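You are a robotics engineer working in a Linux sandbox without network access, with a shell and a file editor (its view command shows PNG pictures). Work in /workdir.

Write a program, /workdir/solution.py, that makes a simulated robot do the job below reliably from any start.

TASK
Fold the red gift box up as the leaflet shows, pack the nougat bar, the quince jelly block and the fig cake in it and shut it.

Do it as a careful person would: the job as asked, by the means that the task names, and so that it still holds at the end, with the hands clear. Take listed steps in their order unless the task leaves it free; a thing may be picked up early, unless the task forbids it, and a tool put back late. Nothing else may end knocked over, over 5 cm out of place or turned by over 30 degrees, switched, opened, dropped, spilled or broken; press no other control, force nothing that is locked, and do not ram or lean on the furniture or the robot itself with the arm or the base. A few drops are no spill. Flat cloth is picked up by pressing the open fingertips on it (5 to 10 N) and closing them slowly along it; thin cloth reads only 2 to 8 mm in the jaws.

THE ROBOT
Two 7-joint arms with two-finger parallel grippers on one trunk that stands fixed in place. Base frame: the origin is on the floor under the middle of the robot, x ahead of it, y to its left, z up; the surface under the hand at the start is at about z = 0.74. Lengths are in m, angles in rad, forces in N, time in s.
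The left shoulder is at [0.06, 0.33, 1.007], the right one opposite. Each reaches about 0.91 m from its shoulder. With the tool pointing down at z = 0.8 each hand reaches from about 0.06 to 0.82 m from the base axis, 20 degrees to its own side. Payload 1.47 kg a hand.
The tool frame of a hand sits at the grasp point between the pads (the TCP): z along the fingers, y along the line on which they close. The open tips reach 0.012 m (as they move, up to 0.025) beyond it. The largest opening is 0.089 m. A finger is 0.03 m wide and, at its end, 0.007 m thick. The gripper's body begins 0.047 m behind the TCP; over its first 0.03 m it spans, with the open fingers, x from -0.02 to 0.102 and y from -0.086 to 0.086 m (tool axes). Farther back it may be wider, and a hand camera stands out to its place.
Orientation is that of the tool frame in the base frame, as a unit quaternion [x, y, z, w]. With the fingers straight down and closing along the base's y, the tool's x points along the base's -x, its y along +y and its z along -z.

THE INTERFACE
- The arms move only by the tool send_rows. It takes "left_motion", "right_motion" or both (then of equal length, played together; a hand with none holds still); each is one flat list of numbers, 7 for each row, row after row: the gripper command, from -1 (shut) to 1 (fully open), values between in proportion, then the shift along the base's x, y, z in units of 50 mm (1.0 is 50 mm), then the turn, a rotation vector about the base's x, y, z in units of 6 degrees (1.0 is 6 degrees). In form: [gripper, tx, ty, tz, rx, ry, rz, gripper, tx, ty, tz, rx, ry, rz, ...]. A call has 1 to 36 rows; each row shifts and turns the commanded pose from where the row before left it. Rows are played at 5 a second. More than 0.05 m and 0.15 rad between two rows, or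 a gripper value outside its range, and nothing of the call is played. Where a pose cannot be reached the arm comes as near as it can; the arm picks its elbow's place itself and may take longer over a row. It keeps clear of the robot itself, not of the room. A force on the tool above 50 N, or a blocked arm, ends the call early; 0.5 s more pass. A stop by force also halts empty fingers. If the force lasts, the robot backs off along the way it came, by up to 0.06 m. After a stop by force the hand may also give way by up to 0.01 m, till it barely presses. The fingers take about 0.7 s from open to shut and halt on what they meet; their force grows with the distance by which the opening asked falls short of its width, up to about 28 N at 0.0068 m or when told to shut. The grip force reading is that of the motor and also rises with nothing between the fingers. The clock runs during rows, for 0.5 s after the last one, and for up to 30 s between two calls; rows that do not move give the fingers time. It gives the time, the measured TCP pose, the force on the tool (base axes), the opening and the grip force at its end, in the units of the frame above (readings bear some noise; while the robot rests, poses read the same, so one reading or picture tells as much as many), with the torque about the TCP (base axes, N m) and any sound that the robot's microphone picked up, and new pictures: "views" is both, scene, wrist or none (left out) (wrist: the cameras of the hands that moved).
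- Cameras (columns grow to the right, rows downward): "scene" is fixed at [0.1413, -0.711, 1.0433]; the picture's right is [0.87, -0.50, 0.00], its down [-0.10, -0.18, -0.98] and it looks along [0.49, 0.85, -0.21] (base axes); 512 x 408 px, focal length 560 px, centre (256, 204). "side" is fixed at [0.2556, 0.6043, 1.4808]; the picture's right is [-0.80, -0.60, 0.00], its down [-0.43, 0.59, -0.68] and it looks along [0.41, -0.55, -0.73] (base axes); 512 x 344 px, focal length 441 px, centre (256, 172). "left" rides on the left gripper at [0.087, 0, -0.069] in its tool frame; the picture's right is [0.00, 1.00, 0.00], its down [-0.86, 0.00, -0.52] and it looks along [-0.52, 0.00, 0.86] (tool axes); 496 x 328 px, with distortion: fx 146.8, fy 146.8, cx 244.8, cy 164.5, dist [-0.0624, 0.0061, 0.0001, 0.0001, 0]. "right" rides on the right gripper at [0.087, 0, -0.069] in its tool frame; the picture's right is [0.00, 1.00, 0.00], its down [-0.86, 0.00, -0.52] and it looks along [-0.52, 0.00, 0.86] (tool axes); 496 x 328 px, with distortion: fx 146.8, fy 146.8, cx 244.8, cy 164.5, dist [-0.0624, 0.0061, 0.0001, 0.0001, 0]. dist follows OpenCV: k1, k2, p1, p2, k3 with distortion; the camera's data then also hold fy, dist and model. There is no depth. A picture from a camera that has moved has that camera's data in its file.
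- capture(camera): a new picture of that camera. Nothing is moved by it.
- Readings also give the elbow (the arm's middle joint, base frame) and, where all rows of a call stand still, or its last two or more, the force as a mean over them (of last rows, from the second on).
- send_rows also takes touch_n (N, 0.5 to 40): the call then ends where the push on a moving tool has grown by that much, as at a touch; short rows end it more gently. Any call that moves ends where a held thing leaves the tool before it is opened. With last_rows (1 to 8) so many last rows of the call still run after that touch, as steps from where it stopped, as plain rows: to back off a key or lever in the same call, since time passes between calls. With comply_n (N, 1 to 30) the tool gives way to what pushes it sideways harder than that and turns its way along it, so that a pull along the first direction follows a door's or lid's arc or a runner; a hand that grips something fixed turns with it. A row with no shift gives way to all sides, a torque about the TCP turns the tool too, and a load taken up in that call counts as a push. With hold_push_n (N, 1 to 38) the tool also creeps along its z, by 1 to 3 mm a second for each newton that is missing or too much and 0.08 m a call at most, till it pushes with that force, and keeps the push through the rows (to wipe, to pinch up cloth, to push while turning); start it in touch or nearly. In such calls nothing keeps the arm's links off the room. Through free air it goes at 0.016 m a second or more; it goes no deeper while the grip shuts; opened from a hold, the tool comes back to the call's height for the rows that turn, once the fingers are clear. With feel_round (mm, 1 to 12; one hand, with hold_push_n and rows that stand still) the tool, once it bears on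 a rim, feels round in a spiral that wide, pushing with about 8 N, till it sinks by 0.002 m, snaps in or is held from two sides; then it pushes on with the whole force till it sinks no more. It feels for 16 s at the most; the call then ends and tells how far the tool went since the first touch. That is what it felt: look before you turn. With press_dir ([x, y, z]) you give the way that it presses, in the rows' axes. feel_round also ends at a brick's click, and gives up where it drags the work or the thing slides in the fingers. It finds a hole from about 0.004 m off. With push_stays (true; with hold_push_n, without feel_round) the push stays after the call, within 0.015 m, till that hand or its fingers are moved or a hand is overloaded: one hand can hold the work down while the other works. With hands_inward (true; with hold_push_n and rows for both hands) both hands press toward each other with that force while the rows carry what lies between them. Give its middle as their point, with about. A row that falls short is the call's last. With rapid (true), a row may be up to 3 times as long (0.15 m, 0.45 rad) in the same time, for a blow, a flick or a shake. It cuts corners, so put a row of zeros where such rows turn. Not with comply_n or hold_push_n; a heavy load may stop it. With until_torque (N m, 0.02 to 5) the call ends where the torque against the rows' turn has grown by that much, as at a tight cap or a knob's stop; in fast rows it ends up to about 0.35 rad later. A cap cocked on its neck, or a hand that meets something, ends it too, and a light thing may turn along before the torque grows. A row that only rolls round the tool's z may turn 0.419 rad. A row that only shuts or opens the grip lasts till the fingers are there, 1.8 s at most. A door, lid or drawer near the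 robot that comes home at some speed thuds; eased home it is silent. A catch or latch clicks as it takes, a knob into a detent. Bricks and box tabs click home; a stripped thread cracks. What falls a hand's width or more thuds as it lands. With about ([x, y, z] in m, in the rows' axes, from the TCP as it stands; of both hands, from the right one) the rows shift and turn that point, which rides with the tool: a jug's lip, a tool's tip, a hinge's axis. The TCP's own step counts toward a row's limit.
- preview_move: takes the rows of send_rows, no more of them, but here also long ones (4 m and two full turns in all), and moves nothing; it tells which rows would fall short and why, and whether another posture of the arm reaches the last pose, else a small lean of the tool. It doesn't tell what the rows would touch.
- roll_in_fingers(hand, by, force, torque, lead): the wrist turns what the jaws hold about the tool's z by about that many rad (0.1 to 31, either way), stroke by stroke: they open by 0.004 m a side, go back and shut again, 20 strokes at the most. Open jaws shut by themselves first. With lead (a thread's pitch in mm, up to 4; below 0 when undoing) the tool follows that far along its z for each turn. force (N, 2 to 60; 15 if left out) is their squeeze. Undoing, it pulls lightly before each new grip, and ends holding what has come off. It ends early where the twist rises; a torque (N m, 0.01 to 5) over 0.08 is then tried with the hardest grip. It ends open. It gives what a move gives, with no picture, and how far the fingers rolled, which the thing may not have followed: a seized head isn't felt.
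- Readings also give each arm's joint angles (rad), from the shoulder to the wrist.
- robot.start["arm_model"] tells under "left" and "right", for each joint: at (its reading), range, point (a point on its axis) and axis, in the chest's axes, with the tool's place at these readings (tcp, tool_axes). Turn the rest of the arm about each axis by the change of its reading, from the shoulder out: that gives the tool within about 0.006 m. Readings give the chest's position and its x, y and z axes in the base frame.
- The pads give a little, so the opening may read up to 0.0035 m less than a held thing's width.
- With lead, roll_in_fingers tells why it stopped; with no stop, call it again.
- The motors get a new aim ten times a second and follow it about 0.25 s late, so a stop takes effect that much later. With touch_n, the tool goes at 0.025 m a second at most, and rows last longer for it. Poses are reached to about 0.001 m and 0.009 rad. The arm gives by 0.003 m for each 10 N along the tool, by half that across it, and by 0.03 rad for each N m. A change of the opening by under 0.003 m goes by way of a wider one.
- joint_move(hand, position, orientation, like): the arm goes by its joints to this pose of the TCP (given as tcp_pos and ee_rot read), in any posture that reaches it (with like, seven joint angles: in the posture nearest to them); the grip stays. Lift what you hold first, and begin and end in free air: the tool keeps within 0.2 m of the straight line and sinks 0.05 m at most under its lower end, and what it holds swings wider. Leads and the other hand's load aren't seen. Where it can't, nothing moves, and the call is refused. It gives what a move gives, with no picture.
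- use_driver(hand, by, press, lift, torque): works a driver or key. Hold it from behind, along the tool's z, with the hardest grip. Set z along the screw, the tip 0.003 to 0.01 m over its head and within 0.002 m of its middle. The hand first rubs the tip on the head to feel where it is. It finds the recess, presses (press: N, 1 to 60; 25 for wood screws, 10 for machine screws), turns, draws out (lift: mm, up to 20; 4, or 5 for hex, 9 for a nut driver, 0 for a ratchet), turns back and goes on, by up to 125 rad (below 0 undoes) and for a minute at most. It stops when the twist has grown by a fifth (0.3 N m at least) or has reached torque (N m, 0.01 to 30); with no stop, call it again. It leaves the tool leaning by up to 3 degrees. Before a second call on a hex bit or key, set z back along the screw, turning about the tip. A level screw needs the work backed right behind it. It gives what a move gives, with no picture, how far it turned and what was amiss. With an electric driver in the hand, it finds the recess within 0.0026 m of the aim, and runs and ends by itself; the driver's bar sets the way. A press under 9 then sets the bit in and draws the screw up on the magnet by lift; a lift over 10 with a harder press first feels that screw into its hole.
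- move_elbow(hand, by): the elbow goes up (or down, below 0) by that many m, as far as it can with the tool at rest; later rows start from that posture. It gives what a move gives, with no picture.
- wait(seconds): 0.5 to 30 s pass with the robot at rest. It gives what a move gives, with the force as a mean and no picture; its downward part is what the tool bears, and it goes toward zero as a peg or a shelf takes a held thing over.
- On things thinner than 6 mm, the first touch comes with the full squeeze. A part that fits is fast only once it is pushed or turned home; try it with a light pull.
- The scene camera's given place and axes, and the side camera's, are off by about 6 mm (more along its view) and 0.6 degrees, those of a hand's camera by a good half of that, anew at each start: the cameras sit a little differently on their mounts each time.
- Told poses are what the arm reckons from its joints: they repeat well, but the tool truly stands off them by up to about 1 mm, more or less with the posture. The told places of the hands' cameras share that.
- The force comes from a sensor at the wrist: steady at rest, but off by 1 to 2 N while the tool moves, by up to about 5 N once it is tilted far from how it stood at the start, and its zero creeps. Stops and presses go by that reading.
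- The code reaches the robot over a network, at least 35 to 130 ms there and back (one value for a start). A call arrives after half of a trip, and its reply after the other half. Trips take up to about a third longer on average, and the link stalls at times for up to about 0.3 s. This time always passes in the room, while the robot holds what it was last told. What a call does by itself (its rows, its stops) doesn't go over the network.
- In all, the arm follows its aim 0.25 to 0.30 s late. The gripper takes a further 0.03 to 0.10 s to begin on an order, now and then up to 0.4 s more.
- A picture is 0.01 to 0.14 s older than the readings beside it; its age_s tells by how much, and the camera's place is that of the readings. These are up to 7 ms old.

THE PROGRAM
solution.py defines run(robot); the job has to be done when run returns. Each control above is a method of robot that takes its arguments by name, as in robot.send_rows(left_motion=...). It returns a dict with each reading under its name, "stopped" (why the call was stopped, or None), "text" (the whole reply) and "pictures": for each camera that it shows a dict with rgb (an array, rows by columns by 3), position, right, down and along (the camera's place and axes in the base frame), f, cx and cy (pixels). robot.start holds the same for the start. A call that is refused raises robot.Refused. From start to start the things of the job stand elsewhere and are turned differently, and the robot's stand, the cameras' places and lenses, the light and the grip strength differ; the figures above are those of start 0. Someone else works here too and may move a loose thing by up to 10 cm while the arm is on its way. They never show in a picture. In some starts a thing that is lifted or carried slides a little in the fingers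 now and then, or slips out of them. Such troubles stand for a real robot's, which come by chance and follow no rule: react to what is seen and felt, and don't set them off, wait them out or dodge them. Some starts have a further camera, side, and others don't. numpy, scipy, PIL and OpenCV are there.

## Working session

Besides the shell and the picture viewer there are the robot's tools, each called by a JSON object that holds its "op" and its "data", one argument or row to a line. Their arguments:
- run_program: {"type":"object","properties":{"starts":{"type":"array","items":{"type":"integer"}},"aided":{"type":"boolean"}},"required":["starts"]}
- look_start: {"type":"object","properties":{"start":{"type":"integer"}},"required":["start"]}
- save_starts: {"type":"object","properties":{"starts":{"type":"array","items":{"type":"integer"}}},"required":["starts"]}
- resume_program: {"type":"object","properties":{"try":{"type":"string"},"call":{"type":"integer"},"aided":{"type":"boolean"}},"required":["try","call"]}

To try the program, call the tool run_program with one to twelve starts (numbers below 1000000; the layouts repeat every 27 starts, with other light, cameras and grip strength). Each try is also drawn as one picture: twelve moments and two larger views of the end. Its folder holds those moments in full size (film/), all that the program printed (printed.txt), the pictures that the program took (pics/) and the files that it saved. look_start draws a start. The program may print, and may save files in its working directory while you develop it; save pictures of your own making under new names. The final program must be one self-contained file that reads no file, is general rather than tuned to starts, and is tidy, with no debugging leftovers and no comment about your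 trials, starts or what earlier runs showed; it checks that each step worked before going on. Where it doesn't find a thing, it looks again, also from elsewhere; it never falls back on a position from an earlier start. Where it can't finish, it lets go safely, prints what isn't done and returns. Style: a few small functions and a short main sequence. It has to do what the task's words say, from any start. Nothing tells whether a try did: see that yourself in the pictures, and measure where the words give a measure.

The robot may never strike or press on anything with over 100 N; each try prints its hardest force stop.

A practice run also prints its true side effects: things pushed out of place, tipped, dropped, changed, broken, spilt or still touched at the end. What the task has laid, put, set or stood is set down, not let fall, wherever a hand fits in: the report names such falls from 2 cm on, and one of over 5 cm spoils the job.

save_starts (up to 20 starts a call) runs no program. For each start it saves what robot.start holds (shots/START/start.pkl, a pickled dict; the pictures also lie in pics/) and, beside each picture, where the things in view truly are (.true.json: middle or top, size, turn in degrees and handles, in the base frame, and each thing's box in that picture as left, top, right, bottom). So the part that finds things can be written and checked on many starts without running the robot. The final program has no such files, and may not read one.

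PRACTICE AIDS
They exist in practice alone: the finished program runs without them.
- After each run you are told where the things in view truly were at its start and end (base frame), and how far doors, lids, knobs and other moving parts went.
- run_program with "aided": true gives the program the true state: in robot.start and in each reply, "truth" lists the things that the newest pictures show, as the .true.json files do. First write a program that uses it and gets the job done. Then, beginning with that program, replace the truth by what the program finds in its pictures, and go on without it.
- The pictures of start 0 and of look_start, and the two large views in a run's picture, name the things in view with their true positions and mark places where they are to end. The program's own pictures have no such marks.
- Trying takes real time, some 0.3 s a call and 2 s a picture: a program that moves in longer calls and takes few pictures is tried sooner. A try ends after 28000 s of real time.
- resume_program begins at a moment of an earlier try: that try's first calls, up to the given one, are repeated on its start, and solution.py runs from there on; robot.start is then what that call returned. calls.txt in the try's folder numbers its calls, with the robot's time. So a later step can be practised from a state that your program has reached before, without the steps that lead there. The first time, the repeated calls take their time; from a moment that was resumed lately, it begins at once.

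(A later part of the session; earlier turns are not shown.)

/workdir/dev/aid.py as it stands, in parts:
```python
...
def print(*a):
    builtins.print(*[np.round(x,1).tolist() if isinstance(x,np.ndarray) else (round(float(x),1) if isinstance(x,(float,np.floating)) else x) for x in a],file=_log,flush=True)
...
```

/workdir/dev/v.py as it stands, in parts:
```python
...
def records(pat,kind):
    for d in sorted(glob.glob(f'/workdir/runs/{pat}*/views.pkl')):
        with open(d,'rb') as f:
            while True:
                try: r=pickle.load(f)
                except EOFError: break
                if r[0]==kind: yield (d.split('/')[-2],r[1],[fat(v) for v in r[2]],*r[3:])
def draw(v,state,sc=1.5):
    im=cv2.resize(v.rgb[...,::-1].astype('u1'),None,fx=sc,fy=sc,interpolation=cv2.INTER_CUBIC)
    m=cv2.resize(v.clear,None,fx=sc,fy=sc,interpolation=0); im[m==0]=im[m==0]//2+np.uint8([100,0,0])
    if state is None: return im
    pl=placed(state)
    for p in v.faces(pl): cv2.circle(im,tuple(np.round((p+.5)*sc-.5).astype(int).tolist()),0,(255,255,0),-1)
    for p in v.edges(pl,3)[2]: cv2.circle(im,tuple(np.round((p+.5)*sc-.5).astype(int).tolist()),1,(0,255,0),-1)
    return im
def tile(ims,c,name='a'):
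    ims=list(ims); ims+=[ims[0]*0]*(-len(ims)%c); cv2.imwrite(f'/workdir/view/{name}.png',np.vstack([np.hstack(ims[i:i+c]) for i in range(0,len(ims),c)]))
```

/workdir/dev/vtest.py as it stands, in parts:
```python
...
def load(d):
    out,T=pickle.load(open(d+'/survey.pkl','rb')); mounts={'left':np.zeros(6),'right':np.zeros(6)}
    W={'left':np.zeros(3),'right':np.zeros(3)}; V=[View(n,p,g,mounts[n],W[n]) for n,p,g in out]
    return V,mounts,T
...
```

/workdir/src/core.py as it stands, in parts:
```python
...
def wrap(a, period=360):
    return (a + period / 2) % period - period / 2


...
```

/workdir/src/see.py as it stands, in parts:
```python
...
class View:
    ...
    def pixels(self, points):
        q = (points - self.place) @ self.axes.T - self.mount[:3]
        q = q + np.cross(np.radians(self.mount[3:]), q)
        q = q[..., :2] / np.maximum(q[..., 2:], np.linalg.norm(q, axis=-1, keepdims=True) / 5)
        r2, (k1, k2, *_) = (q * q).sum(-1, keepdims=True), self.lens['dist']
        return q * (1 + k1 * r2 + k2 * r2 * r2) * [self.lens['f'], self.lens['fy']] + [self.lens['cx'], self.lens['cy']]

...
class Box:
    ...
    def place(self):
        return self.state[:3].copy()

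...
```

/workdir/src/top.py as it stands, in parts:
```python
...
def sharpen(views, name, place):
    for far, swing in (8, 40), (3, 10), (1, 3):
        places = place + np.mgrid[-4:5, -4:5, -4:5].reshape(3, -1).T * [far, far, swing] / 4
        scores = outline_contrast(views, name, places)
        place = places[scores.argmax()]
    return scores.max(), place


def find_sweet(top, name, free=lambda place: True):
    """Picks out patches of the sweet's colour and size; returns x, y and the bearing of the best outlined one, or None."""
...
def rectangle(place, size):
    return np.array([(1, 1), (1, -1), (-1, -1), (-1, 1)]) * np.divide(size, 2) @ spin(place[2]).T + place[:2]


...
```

{"op": "run_program", "data": {
  "starts": [108,110,114,120],
  "aided": true
}}

```text
start 108: the program ran to its end; ended at 1100 s after 545 calls; force stops 0; side effects: none; picture: runs/059_start108/film.png
truly, at the start (base frame, m): red gift box middle [0.572, 0.085, 0.741], turned -66.0 degrees; nougat bar middle [0.51, -0.229, 0.748], turned 87.0 degrees; red gift box inside top [0.576, 0.087, 0.743], turned -66.0 degrees; quince jelly block middle [0.456, -0.127, 0.748], turned -152.0 degrees; fig cake middle [0.802, 0.304, 0.748], turned -94.0 degrees; red gift box left inner wall middle [0.496, 0.253, 0.741], turned to -0.0 degrees (shut 90.0, open 0.0); red gift box left wall top middle [0.51, 0.222, 0.741], turned to -0.0 degrees (shut 90.0, open 0.0); red gift box left outer wall middle [0.525, 0.19, 0.741], turned to -0.0 degrees (shut 90.0, open 0.0); red gift box left front ear middle [0.461, 0.145, 0.741], turned to -0.0 degrees (shut 90.0, open 0.0); red gift box left back ear middle [0.6, 0.208, 0.741], turned to 0.0 degrees (shut 90.0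, open 0.0); red gift box front wall middle [0.502, 0.053, 0.741], turned to 0.0 degrees (shut 90.0, open 0.0); red gift box left lid wing middle [0.673, 0.235, 0.741], turned to 0.0 degrees (shut 90.0, open 0.0); red gift box back wall middle [0.643, 0.118, 0.741], turned to -0.0 degrees (shut 90.0, open 0.0); cross head middle [0.575, 0.445, 0.753], turned 135.0 degrees; red gift box lid middle [0.713, 0.149, 0.741], turned to -0.0 degrees (shut 90.0, open 0.0); red gift box right front ear middle [0.544, -0.037, 0.741], turned to -0.0 degrees (shut 90.0, open 0.0)
truly, at the end (base frame, m): red gift box middle [0.459, 0.086, 0.741], turned -91.0 degrees; nougat bar middle [0.443, 0.085, 0.751], turned -91.0 degrees; red gift box inside top [0.463, 0.086, 0.743], turned -91.0 degrees; quince jelly block middle [0.483, 0.047, 0.751], turned 92.0 degrees; fig cake middle [0.48, 0.121, 0.751], turned -89.0 degrees; red gift box right wall top middle [0.458, 0.006, 0.804], turned to 94.3 degrees (shut 90.0, open 0.0); red gift box right lid wing middle [0.457, 0.014, 0.787], turned to 88.9 degrees (shut 90.0, open 0.0); red gift box right outer wall middle [0.458, 0.002, 0.773], turned to 89.6 degrees (shut 90.0, open 0.0); red gift box right front ear middle [0.429, 0.006, 0.773], turned to 89.4 degrees (shut 90.0, open 0.0); red gift box right inner wall middle [0.458, 0.01, 0.773], turned to 85.1 degrees (shut 90.0, open 0.0); red gift box right back ear middle [0.484, 0.005, 0.771], turned to 89.4 degrees (shut 90.0, open 0.0); red gift box lid middle [0.46, 0.086, 0.81], turned to 81.7 degrees (shut 90.0, open 0.0); red gift box tuck flap middle [0.415, 0.087, 0.788], turned to 95.7 degrees (shut 90.0, open 0.0); red gift box front wall middle [0.41, 0.087, 0.773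], turned to 84.6 degrees (shut 90.0, open 0.0); red gift box back wall middle [0.505, 0.085, 0.773], turned to 91.2 degrees (shut 90.0, open 0.0); red gift box left wall top middle [0.461, 0.166, 0.804], turned to 94.5 degrees (shut 90.0, open 0.0)
truly, parts that move: red gift box left inner wall turns from 90 (shut) to 0 (open) degrees: -0 at the start, -0 to 110.3 on the way, 84.7 at the end; red gift box left wall top turns from 90 (shut) to 0 (open) degrees: -0 at the start, -0.1 to 97.5 on the way, 94.5 at the end; red gift box left outer wall turns from 90 (shut) to 0 (open) degrees: -0 at the start, -0.1 to 90.7 on the way, 89.6 at the end; red gift box left front ear turns from 90 (shut) to 0 (open) degrees: -0 at the start, -27.9 to 163.5 on the way, 89.4 at the end; red gift box left back ear turns from 90 (shut) to 0 (open) degrees: 0 at the start, -21.5 to 154 on the way, 89.4 at the end; red gift box front wall turns from 90 (shut) to 0 (open) degrees: 0 at the start, 0 to 146.5 on the way, 84.6 at the end; red gift box left lid wing turns from 90 (shut) to 0 (open) degrees: 0 at the start, 0 to 149 on the way, 88.9 at the end; red gift box back wall turns from 90 (shut) to 0 (open) degrees: -0 at the start, -0 to 145.6 on the way, 91.2 at the end

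start 110: the program ran to its end; ended at 921 s after 472 calls; force stops 0; side effects: gb quince on the floor; gb quince was dropped, not set down; picture: runs/059_start110/film.png
truly, at the start (base frame, m): red gift box middle [0.569, -0.012, 0.741], turned -90.0 degrees; nougat bar middle [0.437, -0.216, 0.748], turned 90.0 degrees; red gift box inside top [0.573, -0.012, 0.743], turned -90.0 degrees; quince jelly block middle [0.728, -0.229, 0.748], turned 119.0 degrees; fig cake middle [0.751, 0.193, 0.748], turned -3.0 degrees; red gift box right inner wall middle [0.568, -0.196, 0.741], turned to -0.0 degrees (shut 90.0, open 0.0); red gift box right wall top middle [0.569, -0.162, 0.741], turned to -0.0 degrees (shut 90.0, open 0.0); red gift box right outer wall middle [0.569, -0.127, 0.741], turned to -0.0 degrees (shut 90.0, open 0.0); red gift box right front ear middle [0.492, -0.112, 0.741], turned to -0.0 degrees (shut 90.0, open 0.0); red gift box right back ear middle [0.645, -0.112, 0.741], turned to 0.0 degrees (shut 90.0, open 0.0); red gift box right lid wing middle [0.722, -0.107, 0.741], turned to 0.0 degrees (shut 90.0, open 0.0); red gift box left front ear middle [0.493, 0.089, 0.741], turned to -0.0 degrees (shut 90.0, open 0.0); long peg middle [0.619, -0.5, 0.798], turned 90.0 degrees; red gift box front wall middle [0.491, -0.012, 0.741], turned to 0.0 degrees (shut 90.0, open 0.0); red gift box back wall middle [0.647, -0.012, 0.741], turned to -0.0 degrees (shut 90.0, open 0.0); short peg middle [0.571, -0.5, 0.778], turned 90.0 degrees
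truly, at the end (base frame, m): red gift box middle [0.439, -0.067, 0.741], turned -102.0 degrees; nougat bar middle [0.427, -0.066, 0.751], turned 79.0 degrees; red gift box inside top [0.443, -0.068, 0.743], turned -102.0 degrees; quince jelly block middle [0.474, -0.218, 0.008], turned -155.0 degrees; fig cake middle [0.751, 0.193, 0.748], turned -3.0 degrees; red gift box tuck flap middle [0.486, -0.077, 0.921], turned to 18.8 degrees (shut 90.0, open 0.0); red gift box lid middle [0.491, -0.078, 0.849], turned to 0.8 degrees (shut 90.0, open 0.0); red gift box right lid wing middle [0.471, -0.171, 0.849], turned to 1.2 degrees (shut 90.0, open 0.0); red gift box left lid wing middle [0.51, 0.015, 0.848], turned to 0.0 degrees (shut 90.0, open 0.0); red gift box right wall top middle [0.423, -0.146, 0.805], turned to 86.0 degrees (shut 90.0, open 0.0); red gift box left wall top middle [0.455, 0.011, 0.805], turned to 86.3 degrees (shut 90.0, open 0.0); red gift box back wall middle [0.487, -0.077, 0.773], turned to 86.1 degrees (shut 90.0, open 0.0); red gift box right back ear middle [0.45, -0.152, 0.773], turned to 89.3 degrees (shut 90.0, open 0.0); red gift box right inner wall middle [0.423, -0.142, 0.774], turned to 93.3 degrees (shut 90.0, open 0.0); red gift box right outer wall middle [0.422, -0.149, 0.773], turned to 89.5 degrees (shut 90.0, open 0.0); red gift box left back ear middle [0.483, 0.005, 0.773], turned to 89.3 degrees (shut 90.0, open 0.0)
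truly, parts that move: red gift box right inner wall turns from 90 (shut) to 0 (open) degrees: -0 at the start, -0 to 110.3 on the way, 93.3 at the end; red gift box right wall top turns from 90 (shut) to 0 (open) degrees: -0 at the start, -0 to 97.7 on the way, 86 at the end; red gift box right outer wall turns from 90 (shut) to 0 (open) degrees: -0 at the start, -0.1 to 90.7 on the way, 89.5 at the end; red gift box right front ear turns from 90 (shut) to 0 (open) degrees: -0 at the start, -13.9 to 160.6 on the way, 89.3 at the end; red gift box right back ear turns from 90 (shut) to 0 (open) degrees: 0 at the start, -23.4 to 160.3 on the way, 89.3 at the end; red gift box right lid wing turns from 90 (shut) to 0 (open) degrees: 0 at the start, 0 to 1.2 on the way, 1.2 at the end; red gift box left front ear turns from 90 (shut) to 0 (open) degrees: -0 at the start, -13.9 to 162.8 on the way, 89.3 at the end; red gift box front wall turns from 90 (shut) to 0 (open) degrees: 0 at the start, 0 to 141.6 on the way, 86.4 at the end

start 114: the program ran to its end; ended at 1132 s after 590 calls; force stops 0; side effects: none; picture: runs/059_start114/film.png
truly, at the start (base frame, m): red gift box middle [0.484, 0.046, 0.741], turned -106.0 degrees; nougat bar middle [0.435, -0.242, 0.748], turned 13.0 degrees; red gift box inside top [0.488, 0.045, 0.743], turned -106.0 degrees; quince jelly block middle [0.662, -0.149, 0.748], turned 122.0 degrees; fig cake middle [0.662, 0.207, 0.748], turned 167.0 degrees; red gift box right inner wall middle [0.434, -0.131, 0.741], turned to -0.0 degrees (shut 90.0, open 0.0); red gift box right wall top middle [0.443, -0.098, 0.741], turned to -0.0 degrees (shut 90.0, open 0.0); red gift box right outer wall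 middle [0.453, -0.065, 0.741], turned to -0.0 degrees (shut 90.0, open 0.0); red gift box left front ear middle [0.437, 0.163, 0.741], turned to -0.0 degrees (shut 90.0, open 0.0); red gift box right back ear middle [0.53, -0.071, 0.741], turned to 0.0 degrees (shut 90.0, open 0.0); red gift box right front ear middle [0.383, -0.03, 0.741], turned to -0.0 degrees (shut 90.0, open 0.0); red gift box left wall top middle [0.524, 0.19, 0.741], turned to -0.0 degrees (shut 90.0, open 0.0); red gift box left outer wall middle [0.515, 0.157, 0.741], turned to -0.0 degrees (shut 90.0, open 0.0); red gift box left inner wall middle [0.533, 0.223, 0.741], turned to -0.0 degrees (shut 90.0, open 0.0); red gift box front wall middle [0.409, 0.067, 0.741], turned to 0.0 degrees (shut 90.0, open 0.0); red gift box right lid wing middle [0.606, -0.087, 0.741], turned to 0.0 degrees (shut 90.0, open 0.0)
truly, at the end (base frame, m): red gift box middle [0.45, 0.068, 0.741], turned -92.0 degrees; nougat bar middle [0.438, 0.069, 0.751], turned -94.0 degrees; red gift box inside top [0.454, 0.068, 0.743], turned -92.0 degrees; quince jelly block middle [0.662, -0.149, 0.748], turned 122.0 degrees; fig cake middle [0.672, 0.239, 0.748], turned 135.0 degrees; red gift box tuck flap middle [0.503, 0.066, 0.921], turned to 18.2 degrees (shut 90.0, open 0.0); red gift box right lid wing middle [0.502, -0.029, 0.848], turned to 0.0 degrees (shut 90.0, open 0.0); red gift box left lid wing middle [0.509, 0.16, 0.848], turned to 0.0 degrees (shut 90.0, open 0.0); red gift box lid middle [0.506, 0.066, 0.849], turned to -0.1 degrees (shut 90.0, open 0.0); red gift box right wall top middle [0.447, -0.012, 0.805], turned to 84.2 degrees (shut 90.0, open 0.0); red gift box right outer wall middle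 [0.446, -0.016, 0.773], turned to 89.5 degrees (shut 90.0, open 0.0); red gift box right front ear middle [0.418, -0.011, 0.773], turned to 89.3 degrees (shut 90.0, open 0.0); red gift box right inner wall middle [0.447, -0.009, 0.775], turned to 95.1 degrees (shut 90.0, open 0.0); red gift box right back ear middle [0.475, -0.013, 0.773], turned to 89.3 degrees (shut 90.0, open 0.0); red gift box left wall top middle [0.453, 0.148, 0.805], turned to 83.5 degrees (shut 90.0, open 0.0); red gift box left back ear middle [0.482, 0.147, 0.773], turned to 89.3 degrees (shut 90.0, open 0.0)
truly, parts that move: red gift box right inner wall turns from 90 (shut) to 0 (open) degrees: -0 at the start, -0 to 110.8 on the way, 95.1 at the end; red gift box right wall top turns from 90 (shut) to 0 (open) degrees: -0 at the start, -0 to 96.9 on the way, 84.2 at the end; red gift box right outer wall turns from 90 (shut) to 0 (open) degrees: -0 at the start, -0.1 to 91 on the way, 89.5 at the end; red gift box left front ear turns from 90 (shut) to 0 (open) degrees: -0 at the start, -26 to 164.1 on the way, 89.3 at the end; red gift box right back ear turns from 90 (shut) to 0 (open) degrees: 0 at the start, -20.1 to 157.9 on the way, 89.3 at the end; red gift box right front ear turns from 90 (shut) to 0 (open) degrees: -0 at the start, -25.7 to 160.6 on the way, 89.3 at the end; red gift box left wall top turns from 90 (shut) to 0 (open) degrees: -0 at the start, -0.3 to 95.8 on the way, 83.5 at the end; red gift box left outer wall turns from 90 (shut) to 0 (open) degrees: -0 at the start, -0.1 to 91 on the way, 89.5 at the end

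start 120: the program ran to its end; ended at 1133 s after 562 calls; force stops 0; side effects: none; picture: runs/059_start120/film.png
truly, at the start (base frame, m): red gift box middle [0.48, -0.004, 0.741], turned -78.0 degrees; nougat bar middle [0.453, -0.236, 0.748], turned 175.0 degrees; red gift box inside top [0.484, -0.003, 0.743], turned -78.0 degrees; quince jelly block middle [0.684, -0.191, 0.748], turned 179.0 degrees; fig cake middle [0.658, 0.193, 0.748], turned -98.0 degrees; red gift box left front ear middle [0.384, 0.078, 0.741], turned to -0.0 degrees (shut 90.0, open 0.0); red gift box left outer wall middle [0.456, 0.108, 0.741], turned to -0.0 degrees (shut 90.0, open 0.0); red gift box left wall top middle [0.448, 0.142, 0.741], turned to -0.0 degrees (shut 90.0, open 0.0); red gift box left inner wall middle [0.441, 0.176, 0.741], turned to -0.0 degrees (shut 90.0, open 0.0); red gift box right front ear middle [0.426, -0.118, 0.741], turned to -0.0 degrees (shut 90.0, open 0.0); red gift box front wall middle [0.404, -0.02, 0.741], turned to 0.0 degrees (shut 90.0, open 0.0); red gift box right wall top middle [0.511, -0.151, 0.741], turned to -0.0 degrees (shut 90.0, open 0.0); red gift box right inner wall middle [0.518, -0.184, 0.741], turned to -0.0 degrees (shut 90.0, open 0.0); red gift box right outer wall middle [0.504, -0.117, 0.741], turned to -0.0 degrees (shut 90.0, open 0.0); red gift box left back ear middle [0.534, 0.11, 0.741], turned to 0.0 degrees (shut 90.0, open 0.0); red gift box back wall middle [0.556, 0.012, 0.741], turned to -0.0 degrees (shut 90.0, open 0.0)
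truly, at the end (base frame, m): red gift box middle [0.454, -0.074, 0.741], turned -90.0 degrees; nougat bar middle [0.443, -0.074, 0.751], turned 90.0 degrees; red gift box inside top [0.458, -0.074, 0.743], turned -90.0 degrees; quince jelly block middle [0.479, -0.109, 0.751], turned -91.0 degrees; fig cake middle [0.477, -0.039, 0.759], turned -89.0 degrees; red gift box left wall top middle [0.454, 0.006, 0.804], turned to 94.1 degrees (shut 90.0, open 0.0); red gift box left lid wing middle [0.457, -0.001, 0.78], turned to 89.0 degrees (shut 90.0, open 0.0); red gift box left outer wall middle [0.454, 0.01, 0.773], turned to 89.6 degrees (shut 90.0, open 0.0); red gift box left front ear middle [0.426, 0.006, 0.773], turned to 89.4 degrees (shut 90.0, open 0.0); red gift box left inner wall middle [0.454, 0.003, 0.773], turned to 85.3 degrees (shut 90.0, open 0.0); red gift box left back ear middle [0.48, 0.006, 0.771], turned to 89.4 degrees (shut 90.0, open 0.0); red gift box lid middle [0.455, -0.074, 0.802], turned to 91.6 degrees (shut 90.0, open 0.0); red gift box tuck flap middle [0.41, -0.074, 0.772], turned to 87.8 degrees (shut 90.0, open 0.0); red gift box front wall middle [0.405, -0.074, 0.773], turned to 85.6 degrees (shut 90.0, open 0.0); red gift box back wall middle [0.5, -0.074, 0.773], turned to 91.2 degrees (shut 90.0, open 0.0); red gift box right wall top middle [0.454, -0.154, 0.804], turned to 94.6 degrees (shut 90.0, open 0.0)
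truly, parts that move: red gift box left front ear turns from 90 (shut) to 0 (open) degrees: -0 at the start, -27.3 to 162.7 on the way, 89.4 at the end; red gift box left outer wall turns from 90 (shut) to 0 (open) degrees: -0 at the start, -0.1 to 90.8 on the way, 89.6 at the end; red gift box left wall top turns from 90 (shut) to 0 (open) degrees: -0 at the start, -0 to 97.5 on the way, 94.1 at the end; red gift box left inner wall turns from 90 (shut) to 0 (open) degrees: -0 at the start, -0 to 109.3 on the way, 85.3 at the end; red gift box right front ear turns from 90 (shut) to 0 (open) degrees: -0 at the start, -27.8 to 161.3 on the way, 89.4 at the end; red gift box front wall turns from 90 (shut) to 0 (open) degrees: 0 at the start, 0 to 146.4 on the way, 85.6 at the end; red gift box right wall top turns from 90 (shut) to 0 (open) degrees: -0 at the start, -0 to 96.8 on the way, 94.6 at the end; red gift box right inner wall turns from 90 (shut) to 0 (open) degrees: -0 at the start, -0 to 110.2 on the way, 84.7 at the end
```

```bash
cd /workdir
for s in 108 120; do echo "#### $s"; cut -c1-175 runs/059_start$s/log.txt | sed -n '/== pack/,$p' | sed -E 's/ (rfe|rbe|lfe|lbe|rwt|lwt|riw|liw)=[-0-9]+(\([-0-9]+\))?//g'; done
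```

```text
#### 108
[342] == pack_sweets 716.1
[342] pack nougat bar right 1.2 0
[348] spot nou [510.0, -229.0, 87.0] [0.8, -0.5, -0.2]
[351] spot nou [510.0, -229.0, 87.0] [0.8, -1.0, -0.2]
[361] l [460, 84, -92] err [-1.1, -1.0, -0.7] 0.88 lid=-0(3) 
[363] laid [-0.3, -16.6, 51.8] [-0.5, 0.0, 0.7]
[366] spot nou [444.0, 83.0, -92.0] [1.2, 1.4, -0.7]
[374] lr [460, 84, -92] err [0.5, -0.3, 0.6] 0.91 front=90 
[374] pack quince jelly block right 6.6 16
[380] spot qui [591.0, -190.0, -90.0] [-0.5, 0.0, 1.5]
[383] spot qui [591.0, -190.0, -90.0] [0.8, -0.8, -1.0]
[394] l [460, 84, -92] err [-0.6, -1.5, -0.7] 0.91 front=88(91) 
[396] laid [31.7, 23.1, 14.1] [-0.5, -0.4, 0.7]
[399] spot qui [481.0, 49.0, 85.0] [-6.4, 0.0, -1.0]
[407] lr [460, 82, -92] err [0.7, 0.3, 0.1] 0.86 front=90 
[407] pack fig cake left 30.0 16
[412] spot fig [802.0, 304.0, -94.0] [1.2, -0.2, -0.2]
[415] spot fig [802.0, 304.0, -94.0] [0.5, 0.2, 0.5]
[425] r [460, 82, -92] err [-0.2, 1.6, 1.3] 0.98 front=88(91) 
[427] laid [32.2, 21.1, 20.2] [0.3, -0.3, -0.1]
[430] spot fig [481.0, 119.0, -90.0] [5.5, 1.6, -2.4]
[438] lr [461, 85, -92] err [-0.3, 0.2, 0.6] 0.87 front=90 back=84 
[438] == fold_lid_flaps 876.9
[453] r [461, 85, -92] err [1.3, 0.2, 0.1] 0.86 front=88(90) 
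[460] tuck grip 2.6
[471] r [463, 84, -91] err [1.4, 0.6, -0.3] 0.96 back=89(86) lid=-1(5) tuck=74 rwing=-4(0) 
[478] pinch 18.5 1.6 [1.3, -2.9, 0.2]
[483] r [462, 84, -92] err [1.4, 0.4, 0.1] 0.86 rwing=87(90) 
[497] l [461, 86, -92] err [-0.5, -0.0, 0.6] 0.90 
[503] pinch 17.5 0.9 [1.4, 1.1, 0.1]
[508] l [462, 88, -92] err [-1.1, -0.4, 0.2] 0.85 lwing=89 
[508] == close 1048.1
[517] peek astride front=87 lid=5 tuck=74 lwing=89 rwing=87 [1.5, -0.3, -0.3] 0.4 [462.0, 88.0, -92.0] 0
[519] peek [91.0, 30.0, 78.0, 40.0] front=87 lid=28 tuck=79 lwing=89 rwing=91 [3.3, -1.0, 2.3] 1.9 [462.0, 88.0, -91.0] 0
[521] peek [91.0, 38.0, 98.0, 40.0] front=87 lid=35 tuck=98 lwing=89 rwing=91 [1.9, -0.2, 3.5] 1.8 [462.0, 88.0, -91.0] 0
[523] peek [91.0, 48.0, 108.0, 40.0] front=87 lid=43 tuck=107 lwing=89 rwing=92 [1.1, -0.3, 5.4] 2.4 [462.0, 88.0, -91.0] 0
[525] peek [91.0, 58.0, 109.0, 40.0] front=87 lid=53 tuck=109 lwing=89 rwing=92 [1.8, -0.3, 4.2] 2.7 [462.0, 88.0, -91.0] 0
[527] peek [91.0, 68.0, 104.0, 36.0] front=85 lid=60 tuck=108 lwing=89 rwing=93 [3.5, -0.6, 5.7] 3.0 [462.0, 88.0, -91.0] 0
[528] STOP stopped in row 4 (left hand): the held thing left the tool; the commanded pose is now the measured one [0.8, -1.1, 1.4] [-0.8, -3.0, 27.4]
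[530] peek (72, 52) front=85 lid=67 tuck=102 lwing=89 rwing=96 [4.2, -0.1, 2.5] 2.2 [461.0, 89.0, -91.0] 0
[532] peek (80, 62) front=85 lid=71 tuck=101 lwing=89 rwing=100 [7.7, 0.2, 6.2] 5.4 [461.0, 89.0, -91.0] 0
[534] peek (86, 68) front=85 lid=84 tuck=94 lwing=89 rwing=94 [3.3, -0.1, 3.7] 2.4 [461.0, 89.0, -91.0] 0
[536] peek (90, 70) front=85 lid=84 tuck=94 lwing=89 rwing=94 [2.8, 1.9, 9.6] 3.4 [461.0, 89.0, -91.0] 0
[538] peek pressed front=85 lid=84 tuck=94 lwing=89 rwing=94 [3.7, 3.2, 11.6] 4.4 [461.0, 89.0, -91.0] 0
[540] peek held front=85 lid=84 tuck=94 lwing=89 rwing=94 [3.6, 1.6, 11.3] 4.6 [460.0, 89.0, -91.0] 0
[542] peek up front=85 back=91 lid=82 tuck=96 rwing=89 [0.4, -0.7, -0.2] 0.0 [460.0, 89.0, -91.0] 0
[545] l [459, 86, -91] err [0.5, -1.6, -0.1] 0.85 front=85(90) lid=82 tuck=96(88) 
[545] == end 1100.0
#### 120
[360] == pack_sweets 745.7
[360] pack nougat bar right 2.5 0
[366] spot nou [598.0, -264.0, 180.0] [0.8, 0.0, 0.0]
[369] spot nou [598.0, -264.0, 180.0] [1.8, -0.2, 0.0]
[379] l [459, -68, -88] err [-0.0, -1.7, -0.6] 0.91 front=87(91) lid=-0(2) 
[381] laid [0.6, -15.0, 28.4] [0.4, -0.5, 0.2]
[384] spot nou [444.0, -69.0, 91.0] [-0.5, 0.5, -2.1]
[392] lr [454, -69, -89] err [0.2, -0.0, -0.2] 0.89 front=90 lid=4 
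[392] pack quince jelly block right 21.5 16
[397] spot qui [700.0, -217.0, -45.0] [0.8, 1.2, -1.0]
[400] spot qui [700.0, -217.0, -45.0] [0.5, 0.5, -0.8]
[411] l [454, -69, -89] err [-0.1, -1.4, -0.6] 0.86 front=87(90) lid=-0(2) 
[413] laid [32.4, 24.8, 14.5] [0.4, -0.8, 0.4]
[416] spot qui [479.0, -107.0, -92.0] [9.9, -1.5, -20.5]
[424] lr [455, -74, -90] err [-1.2, -0.4, 0.1] 0.79 front=90 lid=5 
[424] pack fig cake left 26.1 16
[430] spot fig [658.0, 193.0, -98.0] [0.2, 0.5, 1.5]
[432] spot fig [658.0, 193.0, -98.0] [-0.5, 0.5, -0.2]
[442] r [455, -74, -90] err [-1.8, 0.8, 1.5] 0.92 front=87(90) lid=-0(4) 
[444] laid [32.6, 22.5, 21.0] [0.8, 0.3, 0.7]
[447] spot fig [476.0, -39.0, -83.0] [-8.7, -3.2, 6.0]
[455] lr [455, -72, -90] err [-1.6, -0.3, 0.3] 0.77 front=90 lid=5 
[455] == fold_lid_flaps 908.1
[470] l [455, -72, -90] err [-0.2, -0.3, 0.2] 0.88 front=87(90) lid=-0(3) 
[477] tuck grip 2.7
[488] l [456, -71, -90] err [0.8, -0.6, 0.5] 0.95 back=87 tuck=74 
[495] pinch 18.3 2.2 [2.0, 2.3, -0.3]
[500] l [456, -71, -89] err [-0.2, -0.8, 0.0] 0.85 back=91 lwing=87(90) 
[514] r [455, -74, -89] err [-0.1, -0.1, -0.6] 0.89 tuck=74(79) 
[521] pinch 18.3 0.9 [0.8, -2.4, 1.1]
[526] r [455, -75, -90] err [1.1, -0.4, 0.3] 0.89 tuck=74(79) rwing=88 
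[526] == close 1081.0
[534] peek astride front=87 lid=4 tuck=74 lwing=87 rwing=88 [0.4, -1.2, -0.7] 0.5 [456.0, -76.0, -90.0] 0
[536] peek [91.0, 30.0, 78.0, 40.0] front=87 lid=26 tuck=81 lwing=90 rwing=88 [3.5, -0.4, 0.9] 1.9 [456.0, -76.0, -90.0] 0
[538] peek [91.0, 38.0, 98.0, 40.0] front=87 lid=33 tuck=99 lwing=90 rwing=88 [1.8, -0.1, 2.5] 1.9 [456.0, -76.0, -90.0] 0
[540] peek [91.0, 48.0, 108.0, 40.0] front=87 lid=41 tuck=108 lwing=90 rwing=88 [0.5, -0.5, 4.4] 1.7 [456.0, -76.0, -90.0] 0
[542] peek [91.0, 58.0, 109.0, 40.0] front=87 lid=51 tuck=111 lwing=90 rwing=88 [0.8, -0.7, 4.1] 2.3 [456.0, -76.0, -90.0] 0
[544] peek [91.0, 68.0, 104.0, 36.0] front=86 lid=57 tuck=110 lwing=91 rwing=88 [4.8, -1.4, 3.9] 2.8 [456.0, -76.0, -90.0] 0
[545] STOP stopped in row 4 (right hand): the held thing left the tool; the commanded pose is now the measured one [-1.1, 3.3, 27.7] [0.7, -0.4, 1.8]
[547] peek (72, 52) front=86 lid=68 tuck=103 lwing=92 rwing=89 [4.0, -0.9, 3.3] 2.7 [455.0, -76.0, -90.0] 0
[549] peek (80, 62) front=86 lid=79 tuck=98 lwing=89 rwing=89 [1.3, -1.0, 1.9] 1.3 [455.0, -76.0, -90.0] 0
[551] peek (86, 68) front=86 lid=86 tuck=93 lwing=89 rwing=89 [1.2, -0.4, 1.5] 0.8 [455.0, -76.0, -90.0] 0
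[553] peek (90, 70) front=86 lid=91 tuck=89 lwing=89 [0.7, -1.6, 1.4] 1.0 [455.0, -76.0, -90.0] 0
[555] peek pressed front=86 lid=92 tuck=88 lwing=89 [3.2, -3.0, 9.8] 3.5 [455.0, -76.0, -90.0] 0
[557] peek held front=86 lid=92 tuck=88 lwing=89 [5.0, -2.6, 10.9] 5.3 [455.0, -77.0, -90.0] 0
[559] peek up front=86 back=91 lid=92 tuck=88 lwing=89 [0.3, -0.6, -0.2] 0.0 [455.0, -77.0, -90.0] 0
[562] r [454, -74, -90] err [1.5, 0.8, -0.1] 0.86 front=86(91) lid=92(87) tuck=88 
[562] == end 1133.0
```

```bash
cd /workdir; for s in 110 114; do echo "#### $s"; cut -c1-175 runs/059_start$s/log.txt | sed -n '/== pack/,$p' | sed -E 's/ (rfe|rbe|lfe|lbe|rwt|lwt|riw|liw)=[-0-9]+(\([-0-9]+\))?//g' | head -62; done
```

```text
#### 110
[337] == pack_sweets 715.9
[337] pack nougat bar right 2.5 0
[343] spot nou [599.0, -276.0, 180.0] [0.0, 0.2, 0.0]
[346] spot nou [599.0, -276.0, 180.0] [0.5, 0.0, -0.8]
[356] l [460, -67, -89] err [-0.2, -2.6, 0.3] 0.91 
[358] laid [0.8, -14.2, 28.6] [0.1, 0.5, -0.2]
[361] spot nou [443.0, -69.0, 91.0] [-0.2, 0.8, -0.4]
[369] lr [455, -68, -90] err [-0.1, -0.7, 0.6] 0.86 lid=5 
[369] pack quince jelly block right 44.2 16
[375] spot qui [728.0, -229.0, 119.0] [-0.5, -0.5, 0.0]
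[378] spot qui [728.0, -229.0, 119.0] [-0.2, -0.5, 0.0]
[398] lr [439, -67, -102] err [2.5, -1.3, 0.2] 0.70 
[398] pack quince jelly block right 71.6 16
[404] spot qui [442.0, -284.0, 71.0] [-0.9, -0.1, -1.2]
[407] spot qui [442.0, -284.0, 71.0] [0.1, -0.6, -1.2]
[418] HEARD thud, thud
[425] lr [439, -67, -102] err [3.1, -1.4, 0.0] 0.71 
[425] pack quince jelly block right 22.8 16
[431] spot qui [474.0, -218.0, -155.0] None
[440] lr [439, -67, -102] err [1.9, -1.5, 0.1] 0.74 
[472] ^^^^^^^^^^^^^^^^
  File "/workdir/src/core.py", line 23, in insist
    if not any(step() for _ in range(tries)):
           ~~~^^^^^^^^^^^^^^^^^^^^^^^^^^^^^^
  File "/workdir/src/core.py", line 23, in <genexpr>
    if not any(step() for _ in range(tries)):
               ~~~~^^
  File "/workdir/src/main.py", line 146, in <lambda>
    insist(f'packing the {name}', lambda: pack(rig, box, table, name), 7)
                                          ~~~~^^^^^^^^^^^^^^^^^^^^^^^
  File "/workdir/src/carry.py", line 123, in pack
    place = table.seek(rig, name)
  File "/workdir/src/top.py", line 152, in seek
    raise Unfinished(f'finding the {name}')
core.Unfinished: finding the quince jelly block

#### 114
[352] == pack_sweets 750.1
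[352] pack nougat bar right 2.5 0
[358] spot nou [435.0, -242.0, 13.0] [0.8, 0.8, -0.5]
[360] spot nou [435.0, -242.0, 13.0] [1.2, 0.2, -0.5]
[370] l [457, 67, -93] err [-1.2, -2.0, -1.1] 0.90 
[372] laid [-0.9, -15.0, 28.4] [0.9, 0.0, -0.9]
[375] spot nou [438.0, 69.0, -94.0] [1.1, 1.4, -0.9]
[383] lr [450, 68, -92] err [0.2, -0.3, -0.3] 0.93 
[383] pack quince jelly block right 42.4 16
[389] spot qui [662.0, -149.0, 122.0] None
[399] lr [450, 68, -92] err [1.0, -0.0, -0.3] 0.90 
[415] pack quince jelly block right 42.0 16
[421] spot qui [662.0, -149.0, 122.0] None
[431] lr [450, 68, -92] err [1.3, -1.0, -0.2] 0.83 
[447] pack quince jelly block right 42.1 16
[453] spot qui [662.0, -149.0, 122.0] None
[463] lr [450, 68, -92] err [1.6, -0.9, -0.4] 0.83 
[479] pack quince jelly block right 41.6 16
[485] spot qui [662.0, -149.0, 122.0] None
[495] lr [450, 68, -92] err [1.7, -0.8, -0.5] 0.84 
[511] pack quince jelly block right 42.2 16
[516] spot qui [662.0, -149.0, 122.0] None
[526] lr [450, 68, -92] err [1.6, -0.7, -0.3] 0.84 
[542] pack quince jelly block right 41.9 16
[548] spot qui [662.0, -149.0, 122.0] None
[558] lr [450, 68, -92] err [1.3, -0.9, -0.1] 0.87 
[574] pack quince jelly block right 42.7 16
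[580] spot qui [662.0, -149.0, 122.0] None
[590] lr [450, 68, -92] err [1.6, -0.8, -0.4] 0.85 
[590] Traceback (most recent call last):
  File "/workdir/dev/h.py", line 100, in play
    checkpoint(rig,box,table); log('==',stage.__name__,rig.reply['t']); stage(rig,box,table)
                                                                        ~~~~~^^^^^^^^^^^^^^^
  File "/workdir/src/main.py", line 146, in pack_sweets
    insist(f'packing the {name}', lambda: pack(rig, box, table, name), 7)
    ~~~~~~^^^^^^^^^^^^^^^^^^^^^^^^^^^^^^^^^^^^^^^^^^^^^^^^^^^^^^^^^^^^^^^
  File "/workdir/src/core.py", line 24, in insist
    raise Unfinished(what)
core.Unfinished: packing the quince jelly block
```

```bash
cd /workdir; ls runs/059_start108/pics | tail -32 | grep png | tr '\n' ' '; ls runs/059_start108/film; sed -n '484,500p' runs/059_start108/calls.txt
```

```text
550_left.png 562_left.png 571_scene.png 573_scene.png 575_scene.png 577_scene.png 579_scene.png 581_scene.png 584_scene.png 586_scene.png 588_scene.png 590_scene.png 592_scene.png 594_scene.png 596_scene.png 599_left.png 00_0s.png
01_55s.png
02_108s.png
03_186s.png
04_302s.png
05_466s.png
06_747s.png
07_927s.png
08_1065s.png
09_1071s.png
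10_1077s.png
11_1100s.png
484 995.4 s send_rows
485 997.6 s send_rows
486 999.9 s send_rows
487 1000.7 s send_rows
488 1002.7 s send_rows
489 1004.5 s send_rows
490 1006.4 s joint_move
491 1008.2 s send_rows
492 1010.2 s send_rows
493 1011.0 s send_rows
494 1013.1 s send_rows
495 1014.7 s send_rows
496 1017.1 s send_rows
497 1017.2 s capture
498 1019.8 s send_rows
499 1024.6 s send_rows
500 1026.0 s send_rows
```

```bash
cd /workdir; python3 - <<'E'
import cv2,numpy as np
ims=[cv2.imread(f'runs/059_start108/pics/{n}.png') for n in ('581_scene','586_scene','592_scene','596_scene')]
print([i.shape for i in ims])
ims=[cv2.resize(i,(640,510)) for i in ims]
cv2.imwrite('view/a.png',np.vstack([np.hstack(ims[:2]),np.hstack(ims[2:])]))
E
```

```text
[(408, 512, 3), (408, 512, 3), (408, 512, 3), (408, 512, 3)]
```

View /workdir/view/a.png

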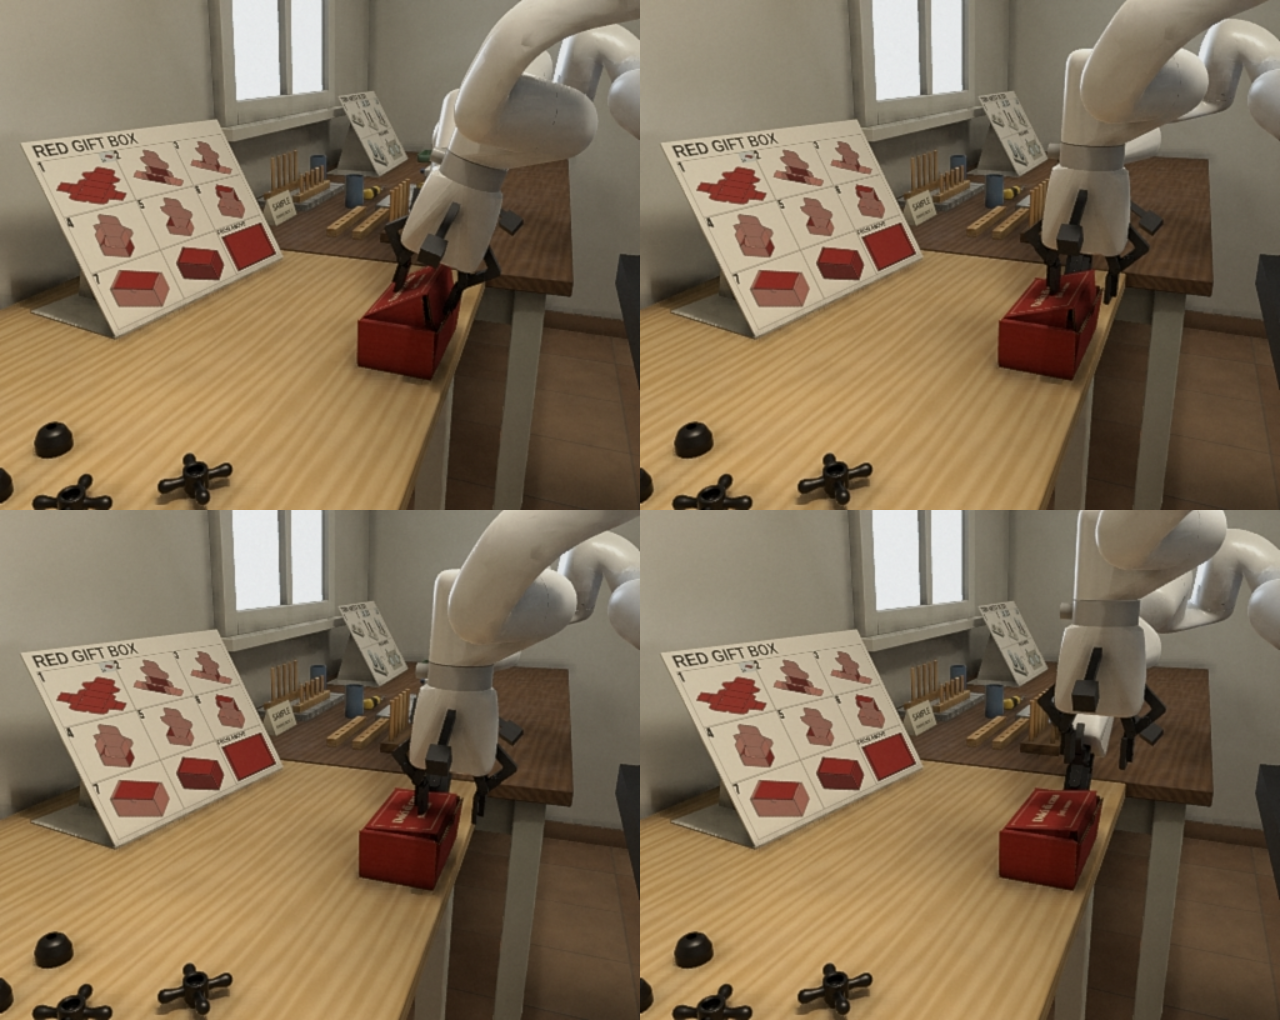

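```bash
cd /workdir; cat > /tmp/a.py <<'E'
import sys; sys.path.insert(0,'/workdir/dev')
from v import *
ims=[]
for run,n,views,name,prior,t in records('059_start114','sweet'):
    if n in (389,421):
        v=views[0]; c,p=sharpen(views,name,prior); top=Top(views,prior[:2],(170,170),2); q=find_sweet(top,name)
        print(n,prior.round(),t,round(c,2),p.round(),q,[(round(a,2),None if b is None else b.round()) for a,b in top.found[:4]], v.wood.round(2))
        im=draw(v,None)
        px=v.pixels(np.c_[rectangle(t,SWEETS[name]),np.full(4,756)]); cv2.polylines(im,[np.round(px*1.5).astype('i4')],True,(0,255,0),1); ims.append(im)
        i,j=((t[:2]-top.corner)/2).astype(int); print(top.log[i,j].round(2),top.warm[i,j],top.yellow[i,j], top.yellow[i-30,j], top.warm[i-30,j])
tile(ims[:1],1)
import json
for s in range(27):
    T={}
    for f in glob.glob(f'/workdir/shots/{s}/pics/*.true.json'):
        d=json.load(open(f))
        for t in (d if isinstance(d,list) else d['things']): T.setdefault(t['name'],[]).append(np.round(np.array(t.get('centre') or t.get('top'))*1000).astype(int))
    peg=max([p[1] for p in T.get('long peg',[])],default=None); kn=min([p[1] for k in T for p in T[k] if ('head' in k or 'knob' in k or 'handle' in k)],default=None)
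    print(s,T['red gift box'][0][:2],peg,kn,end=' | ')
E
python3 /tmp/a.py
```

```text
389 [ 662. -150.  121.] [ 662. -149.  122.] 0.25 [ 662. -149.  122.] None [(0.22, None)] [5.29 5.09 4.7 ]
[0.23 0.37 0.58] -0.13931799 -0.20963001 -0.072926044 -0.018457413
421 [ 662. -150.  122.] [ 662. -149.  122.] 0.24 [ 661. -150.  122.] None [(0.22, None)] [5.29 5.09 4.7 ]
[0.18 0.33 0.53] -0.148664 -0.19826412 -0.075874805 -0.02133751
0 [572  85] -400 None | 1 [476  35] None 395 | 2 [569 -12] -500 None | 3 [597 -48] None 295 | 4 [561 -11] -400 None | 5 [457 -36] None 295 | 6 [484  46] None None | 7 [448  30] None None | 8 [547 -36] -450 None | 9 [486  82] None 445 | 10 [627  58] -450 None | 11 [564  -2] None 345 | 12 [480  -4] None None | 13 [523 -70] None 295 | 14 [452 -33] None 395 | 15 [582 -81] -500 None | 16 [520  89] None 395 | 17 [582  35] None 345 | 18 [598 -19] None 395 | 19 [542   4] None 345 | 20 [490  13] None None | 21 [539  74] None 445 | 22 [483  34] None None | 23 [526 -19] None None | 24 [494  76] -400 None | 25 [537 136] -422 None | 26 [581  16] None None | 
```

View /workdir/view/a.png

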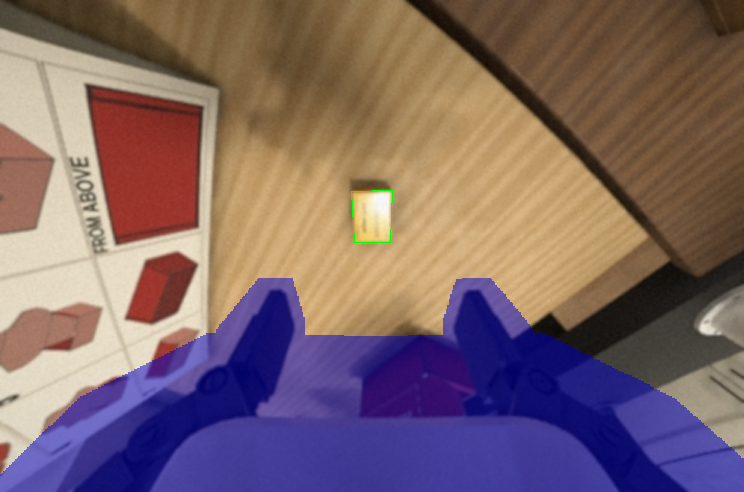

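```bash
cd /workdir; cat > dev/gtest.py <<'E'
import sys; sys.path.insert(0,'/workdir/dev')
from v import *
import top as TP
rng=np.random.default_rng(0); R={}
for pat in sys.argv[1:]:
  for run,n,views,name,prior,t in records(pat,'sweet'):
    if t is None or np.linalg.norm((prior-t)[:2])>9 or abs(wrap(prior[2]-t[2],180))>30: continue
    if views[0].place[2]-740>400: continue
    c,p=sharpen(views,name,prior); e=np.r_[(p-t)[:2],wrap(p[2]-t[2],180)]
    off=[sharpen(views,name,t+[75*cd(a),75*sd(a),0])[0] for a in rng.uniform(0,360,2)]
    R.setdefault(name,[]).append((c,np.linalg.norm(e[:2]),abs(e[2]),*off))
    if c<.4 or np.linalg.norm(e[:2])>3 or abs(e[2])>4: print(run,n,name[:3],round(c,2),e.round(1))
for k,r in R.items():
    r=np.array(r); print(k,len(r),'c',np.percentile(r[:,0],[0,10,50]).round(2),'err',np.percentile(r[:,1],[50,90]).round(1),np.percentile(r[:,2],[50,90]).round(1),'absent',np.percentile(r[:,3:],[50,90,97,100]).round(2))
E
python3 dev/gtest.py 051 055 059
```

```text
055_start28 384 nou 0.29 [ 11.1   2.2 -16.3]
055_start29 435 qui 0.4 [-1.   0.7  2. ]
055_start29 479 qui 0.32 [-1.2  2.5  1. ]
055_start29 505 qui 0.31 [-0.5  2.5  1. ]
055_start29 531 qui 0.3 [-1.2  3.   1.8]
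055_start29 557 qui 0.31 [-1.5  3.   1.8]
055_start29 583 qui 0.32 [-0.2  2.8  0. ]
059_start108 380 qui 0.37 [-0.5  0.2  1.8]
059_start108 399 qui 0.38 [-6.4  0.  -1. ]
059_start108 430 fig 0.5 [ 5.5  1.6 -2.4]
059_start114 22 fig 0.39 [ 0.2 -1.2  0.5]
059_start114 389 qui 0.25 [-0.5  0.2  0.5]
059_start114 421 qui 0.24 [-0.8 -0.5 -0.2]
059_start114 453 qui 0.25 [-0.8  0.  -0.2]
059_start114 485 qui 0.24 [-0.5  0.  -0.5]
059_start114 516 qui 0.24 [-1.   0.5 -1.2]
059_start114 548 qui 0.26 [-0.8 -0.2 -0.2]
059_start114 580 qui 0.25 [-1.   0.2  0.8]
059_start120 42 qui 0.4 [ 0.   0.8 -0.5]
059_start120 400 qui 0.36 [ 0.5  0.5 -1. ]
059_start120 416 qui 0.36 [-0.3  0.3  5.6]
059_start120 447 fig 0.49 [-8.7 -3.2  6. ]
quince jelly block 67 c [0.24 0.28 0.55] err [1.  1.9] [0.8 1.5] absent [0.06 0.12 0.15 0.24]
nougat bar 40 c [0.29 0.6  0.7 ] err [1.3 1.9] [0.5 1.5] absent [0.14 0.2  0.23 0.27]
fig cake 8 c [0.39 0.41 0.5 ] err [1.3 6.8] [0.9 3.5] absent [0.08 0.16 0.2  0.22]
```

```bash
cd /workdir; cat dev/ftest.py dev/stest.py; for d in runs/04[6-9]* runs/05*; do [ -f $d/views.pkl ] && echo -n "$(basename $d) "; done
```

```text
from v import *
S=list(records(sys.argv[1] if sys.argv[1:] else '051','survey'))+([] if sys.argv[1:] else list(pickle.load(open('/tmp/S046.pkl','rb'))))
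ims=[]
for d,_,V,T in S:
    blank=T['red gift box']
    top = Top(V, (blank[0] - 170, blank[1]), (150, 280), 2, 0)
    g = np.ma.median(np.ma.array(np.abs(top.log[2:] - top.log[:-2]).sum(2), mask=top.paint(footprint(blank), 10)[1:-1]),1)
    k=np.argsort(-g); far=[i for i in k if abs(i-k[0])>4][0]
    print(d,round(front_edge(V,blank)),round(g[k[0]],2),round(g[far],2),round(top.xy[far+1,0,0]))
    ims.append(np.clip(np.exp(top.log)*[200,150,90],0,255).astype('u1')[::-1,::-1,::-1])
tile([cv2.resize(i,None,fx=1.5,fy=1.5) for i in ims],3)
from v import *
import types
def old(d):
    out,T=pickle.load(open(d+'/survey.pkl','rb')); H={}
    for n in('left','right'): H[n]=types.SimpleNamespace(name=n,mount=np.zeros(6),wood=np.zeros(3))
    H['left'].other,H['right'].other=H['right'],H['left']; V=[]
    for n,p,g in out:
        for k,h in H.items(): h.measured=lambda k=k:g[k][0]; h.read=lambda _,k=k:g[k][1]/1000; h.rig=types.SimpleNamespace(robot=types.SimpleNamespace(capture=lambda camera:{'pictures':{n:p}}))
        V.append(View(H[n]))
    T={n:np.r_[np.array(t['centre'][:2])*1000,t['yaw']] for n,t in T.items() if n in SWEETS or n=='red gift box'}; b=T['red gift box']
    fit(V,np.r_[b,np.zeros(16)],np.r_[10,10,5,np.full(16,.01)],{k:h.mount for k,h in H.items()}); Table(V,b); return d.split('/')[-1],0,V,T
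def show(top,n,t):
    p=find_sweet(top,n); f=top.found; good=[x for x in f if x[1] is not None and np.hypot(*(x[1]-t)[:2])<25]; bad=[x[0] for x in f if x[1] is not None and np.hypot(*(x[1]-t)[:2])>40]
    return (f"{n[:3]} "+(f"{np.hypot(*(good[0][1]-t)[:2]):.1f}/{wrap(good[0][1][2]-t[2],180):.0f} s{good[0][0]:.2f}" if good else 'MISS')+f" x{max(bad,default=0):.2f}"+(' WRONG' if p is None or np.hypot(*(p-t)[:2])>8 else ''))
if __name__=='__main__':
  for pat in sys.argv[1:]:
    S=pickle.load(open('/tmp/S046.pkl','rb')) if pat=='046' else records(pat,'survey')
    for d,_,V,T in S:
        top=Top(V,(610,0),(290,540),2); print(d,*[show(top,n,T[n]) for n in SWEETS if n in T],sep=' | ')
    last=None;o=[]
    for d,k,V,n,prior,t in records(pat,'sweet'):
        if t is not None: o.append(f'{k} '+show(Top(V,t[:2],(170,170),2),n,t))
    for k in range(0,len(o),4): print('  ',*o[k:k+4],sep=' | ')
047_start10 047_start9 050_start9 051_start0 051_start1 051_start2 051_start4 055_start27 055_start28 055_start29 055_start31 056_start14 056_start34 056_start41 056_start7 059_start108 059_start110 059_start114 059_start120 
```

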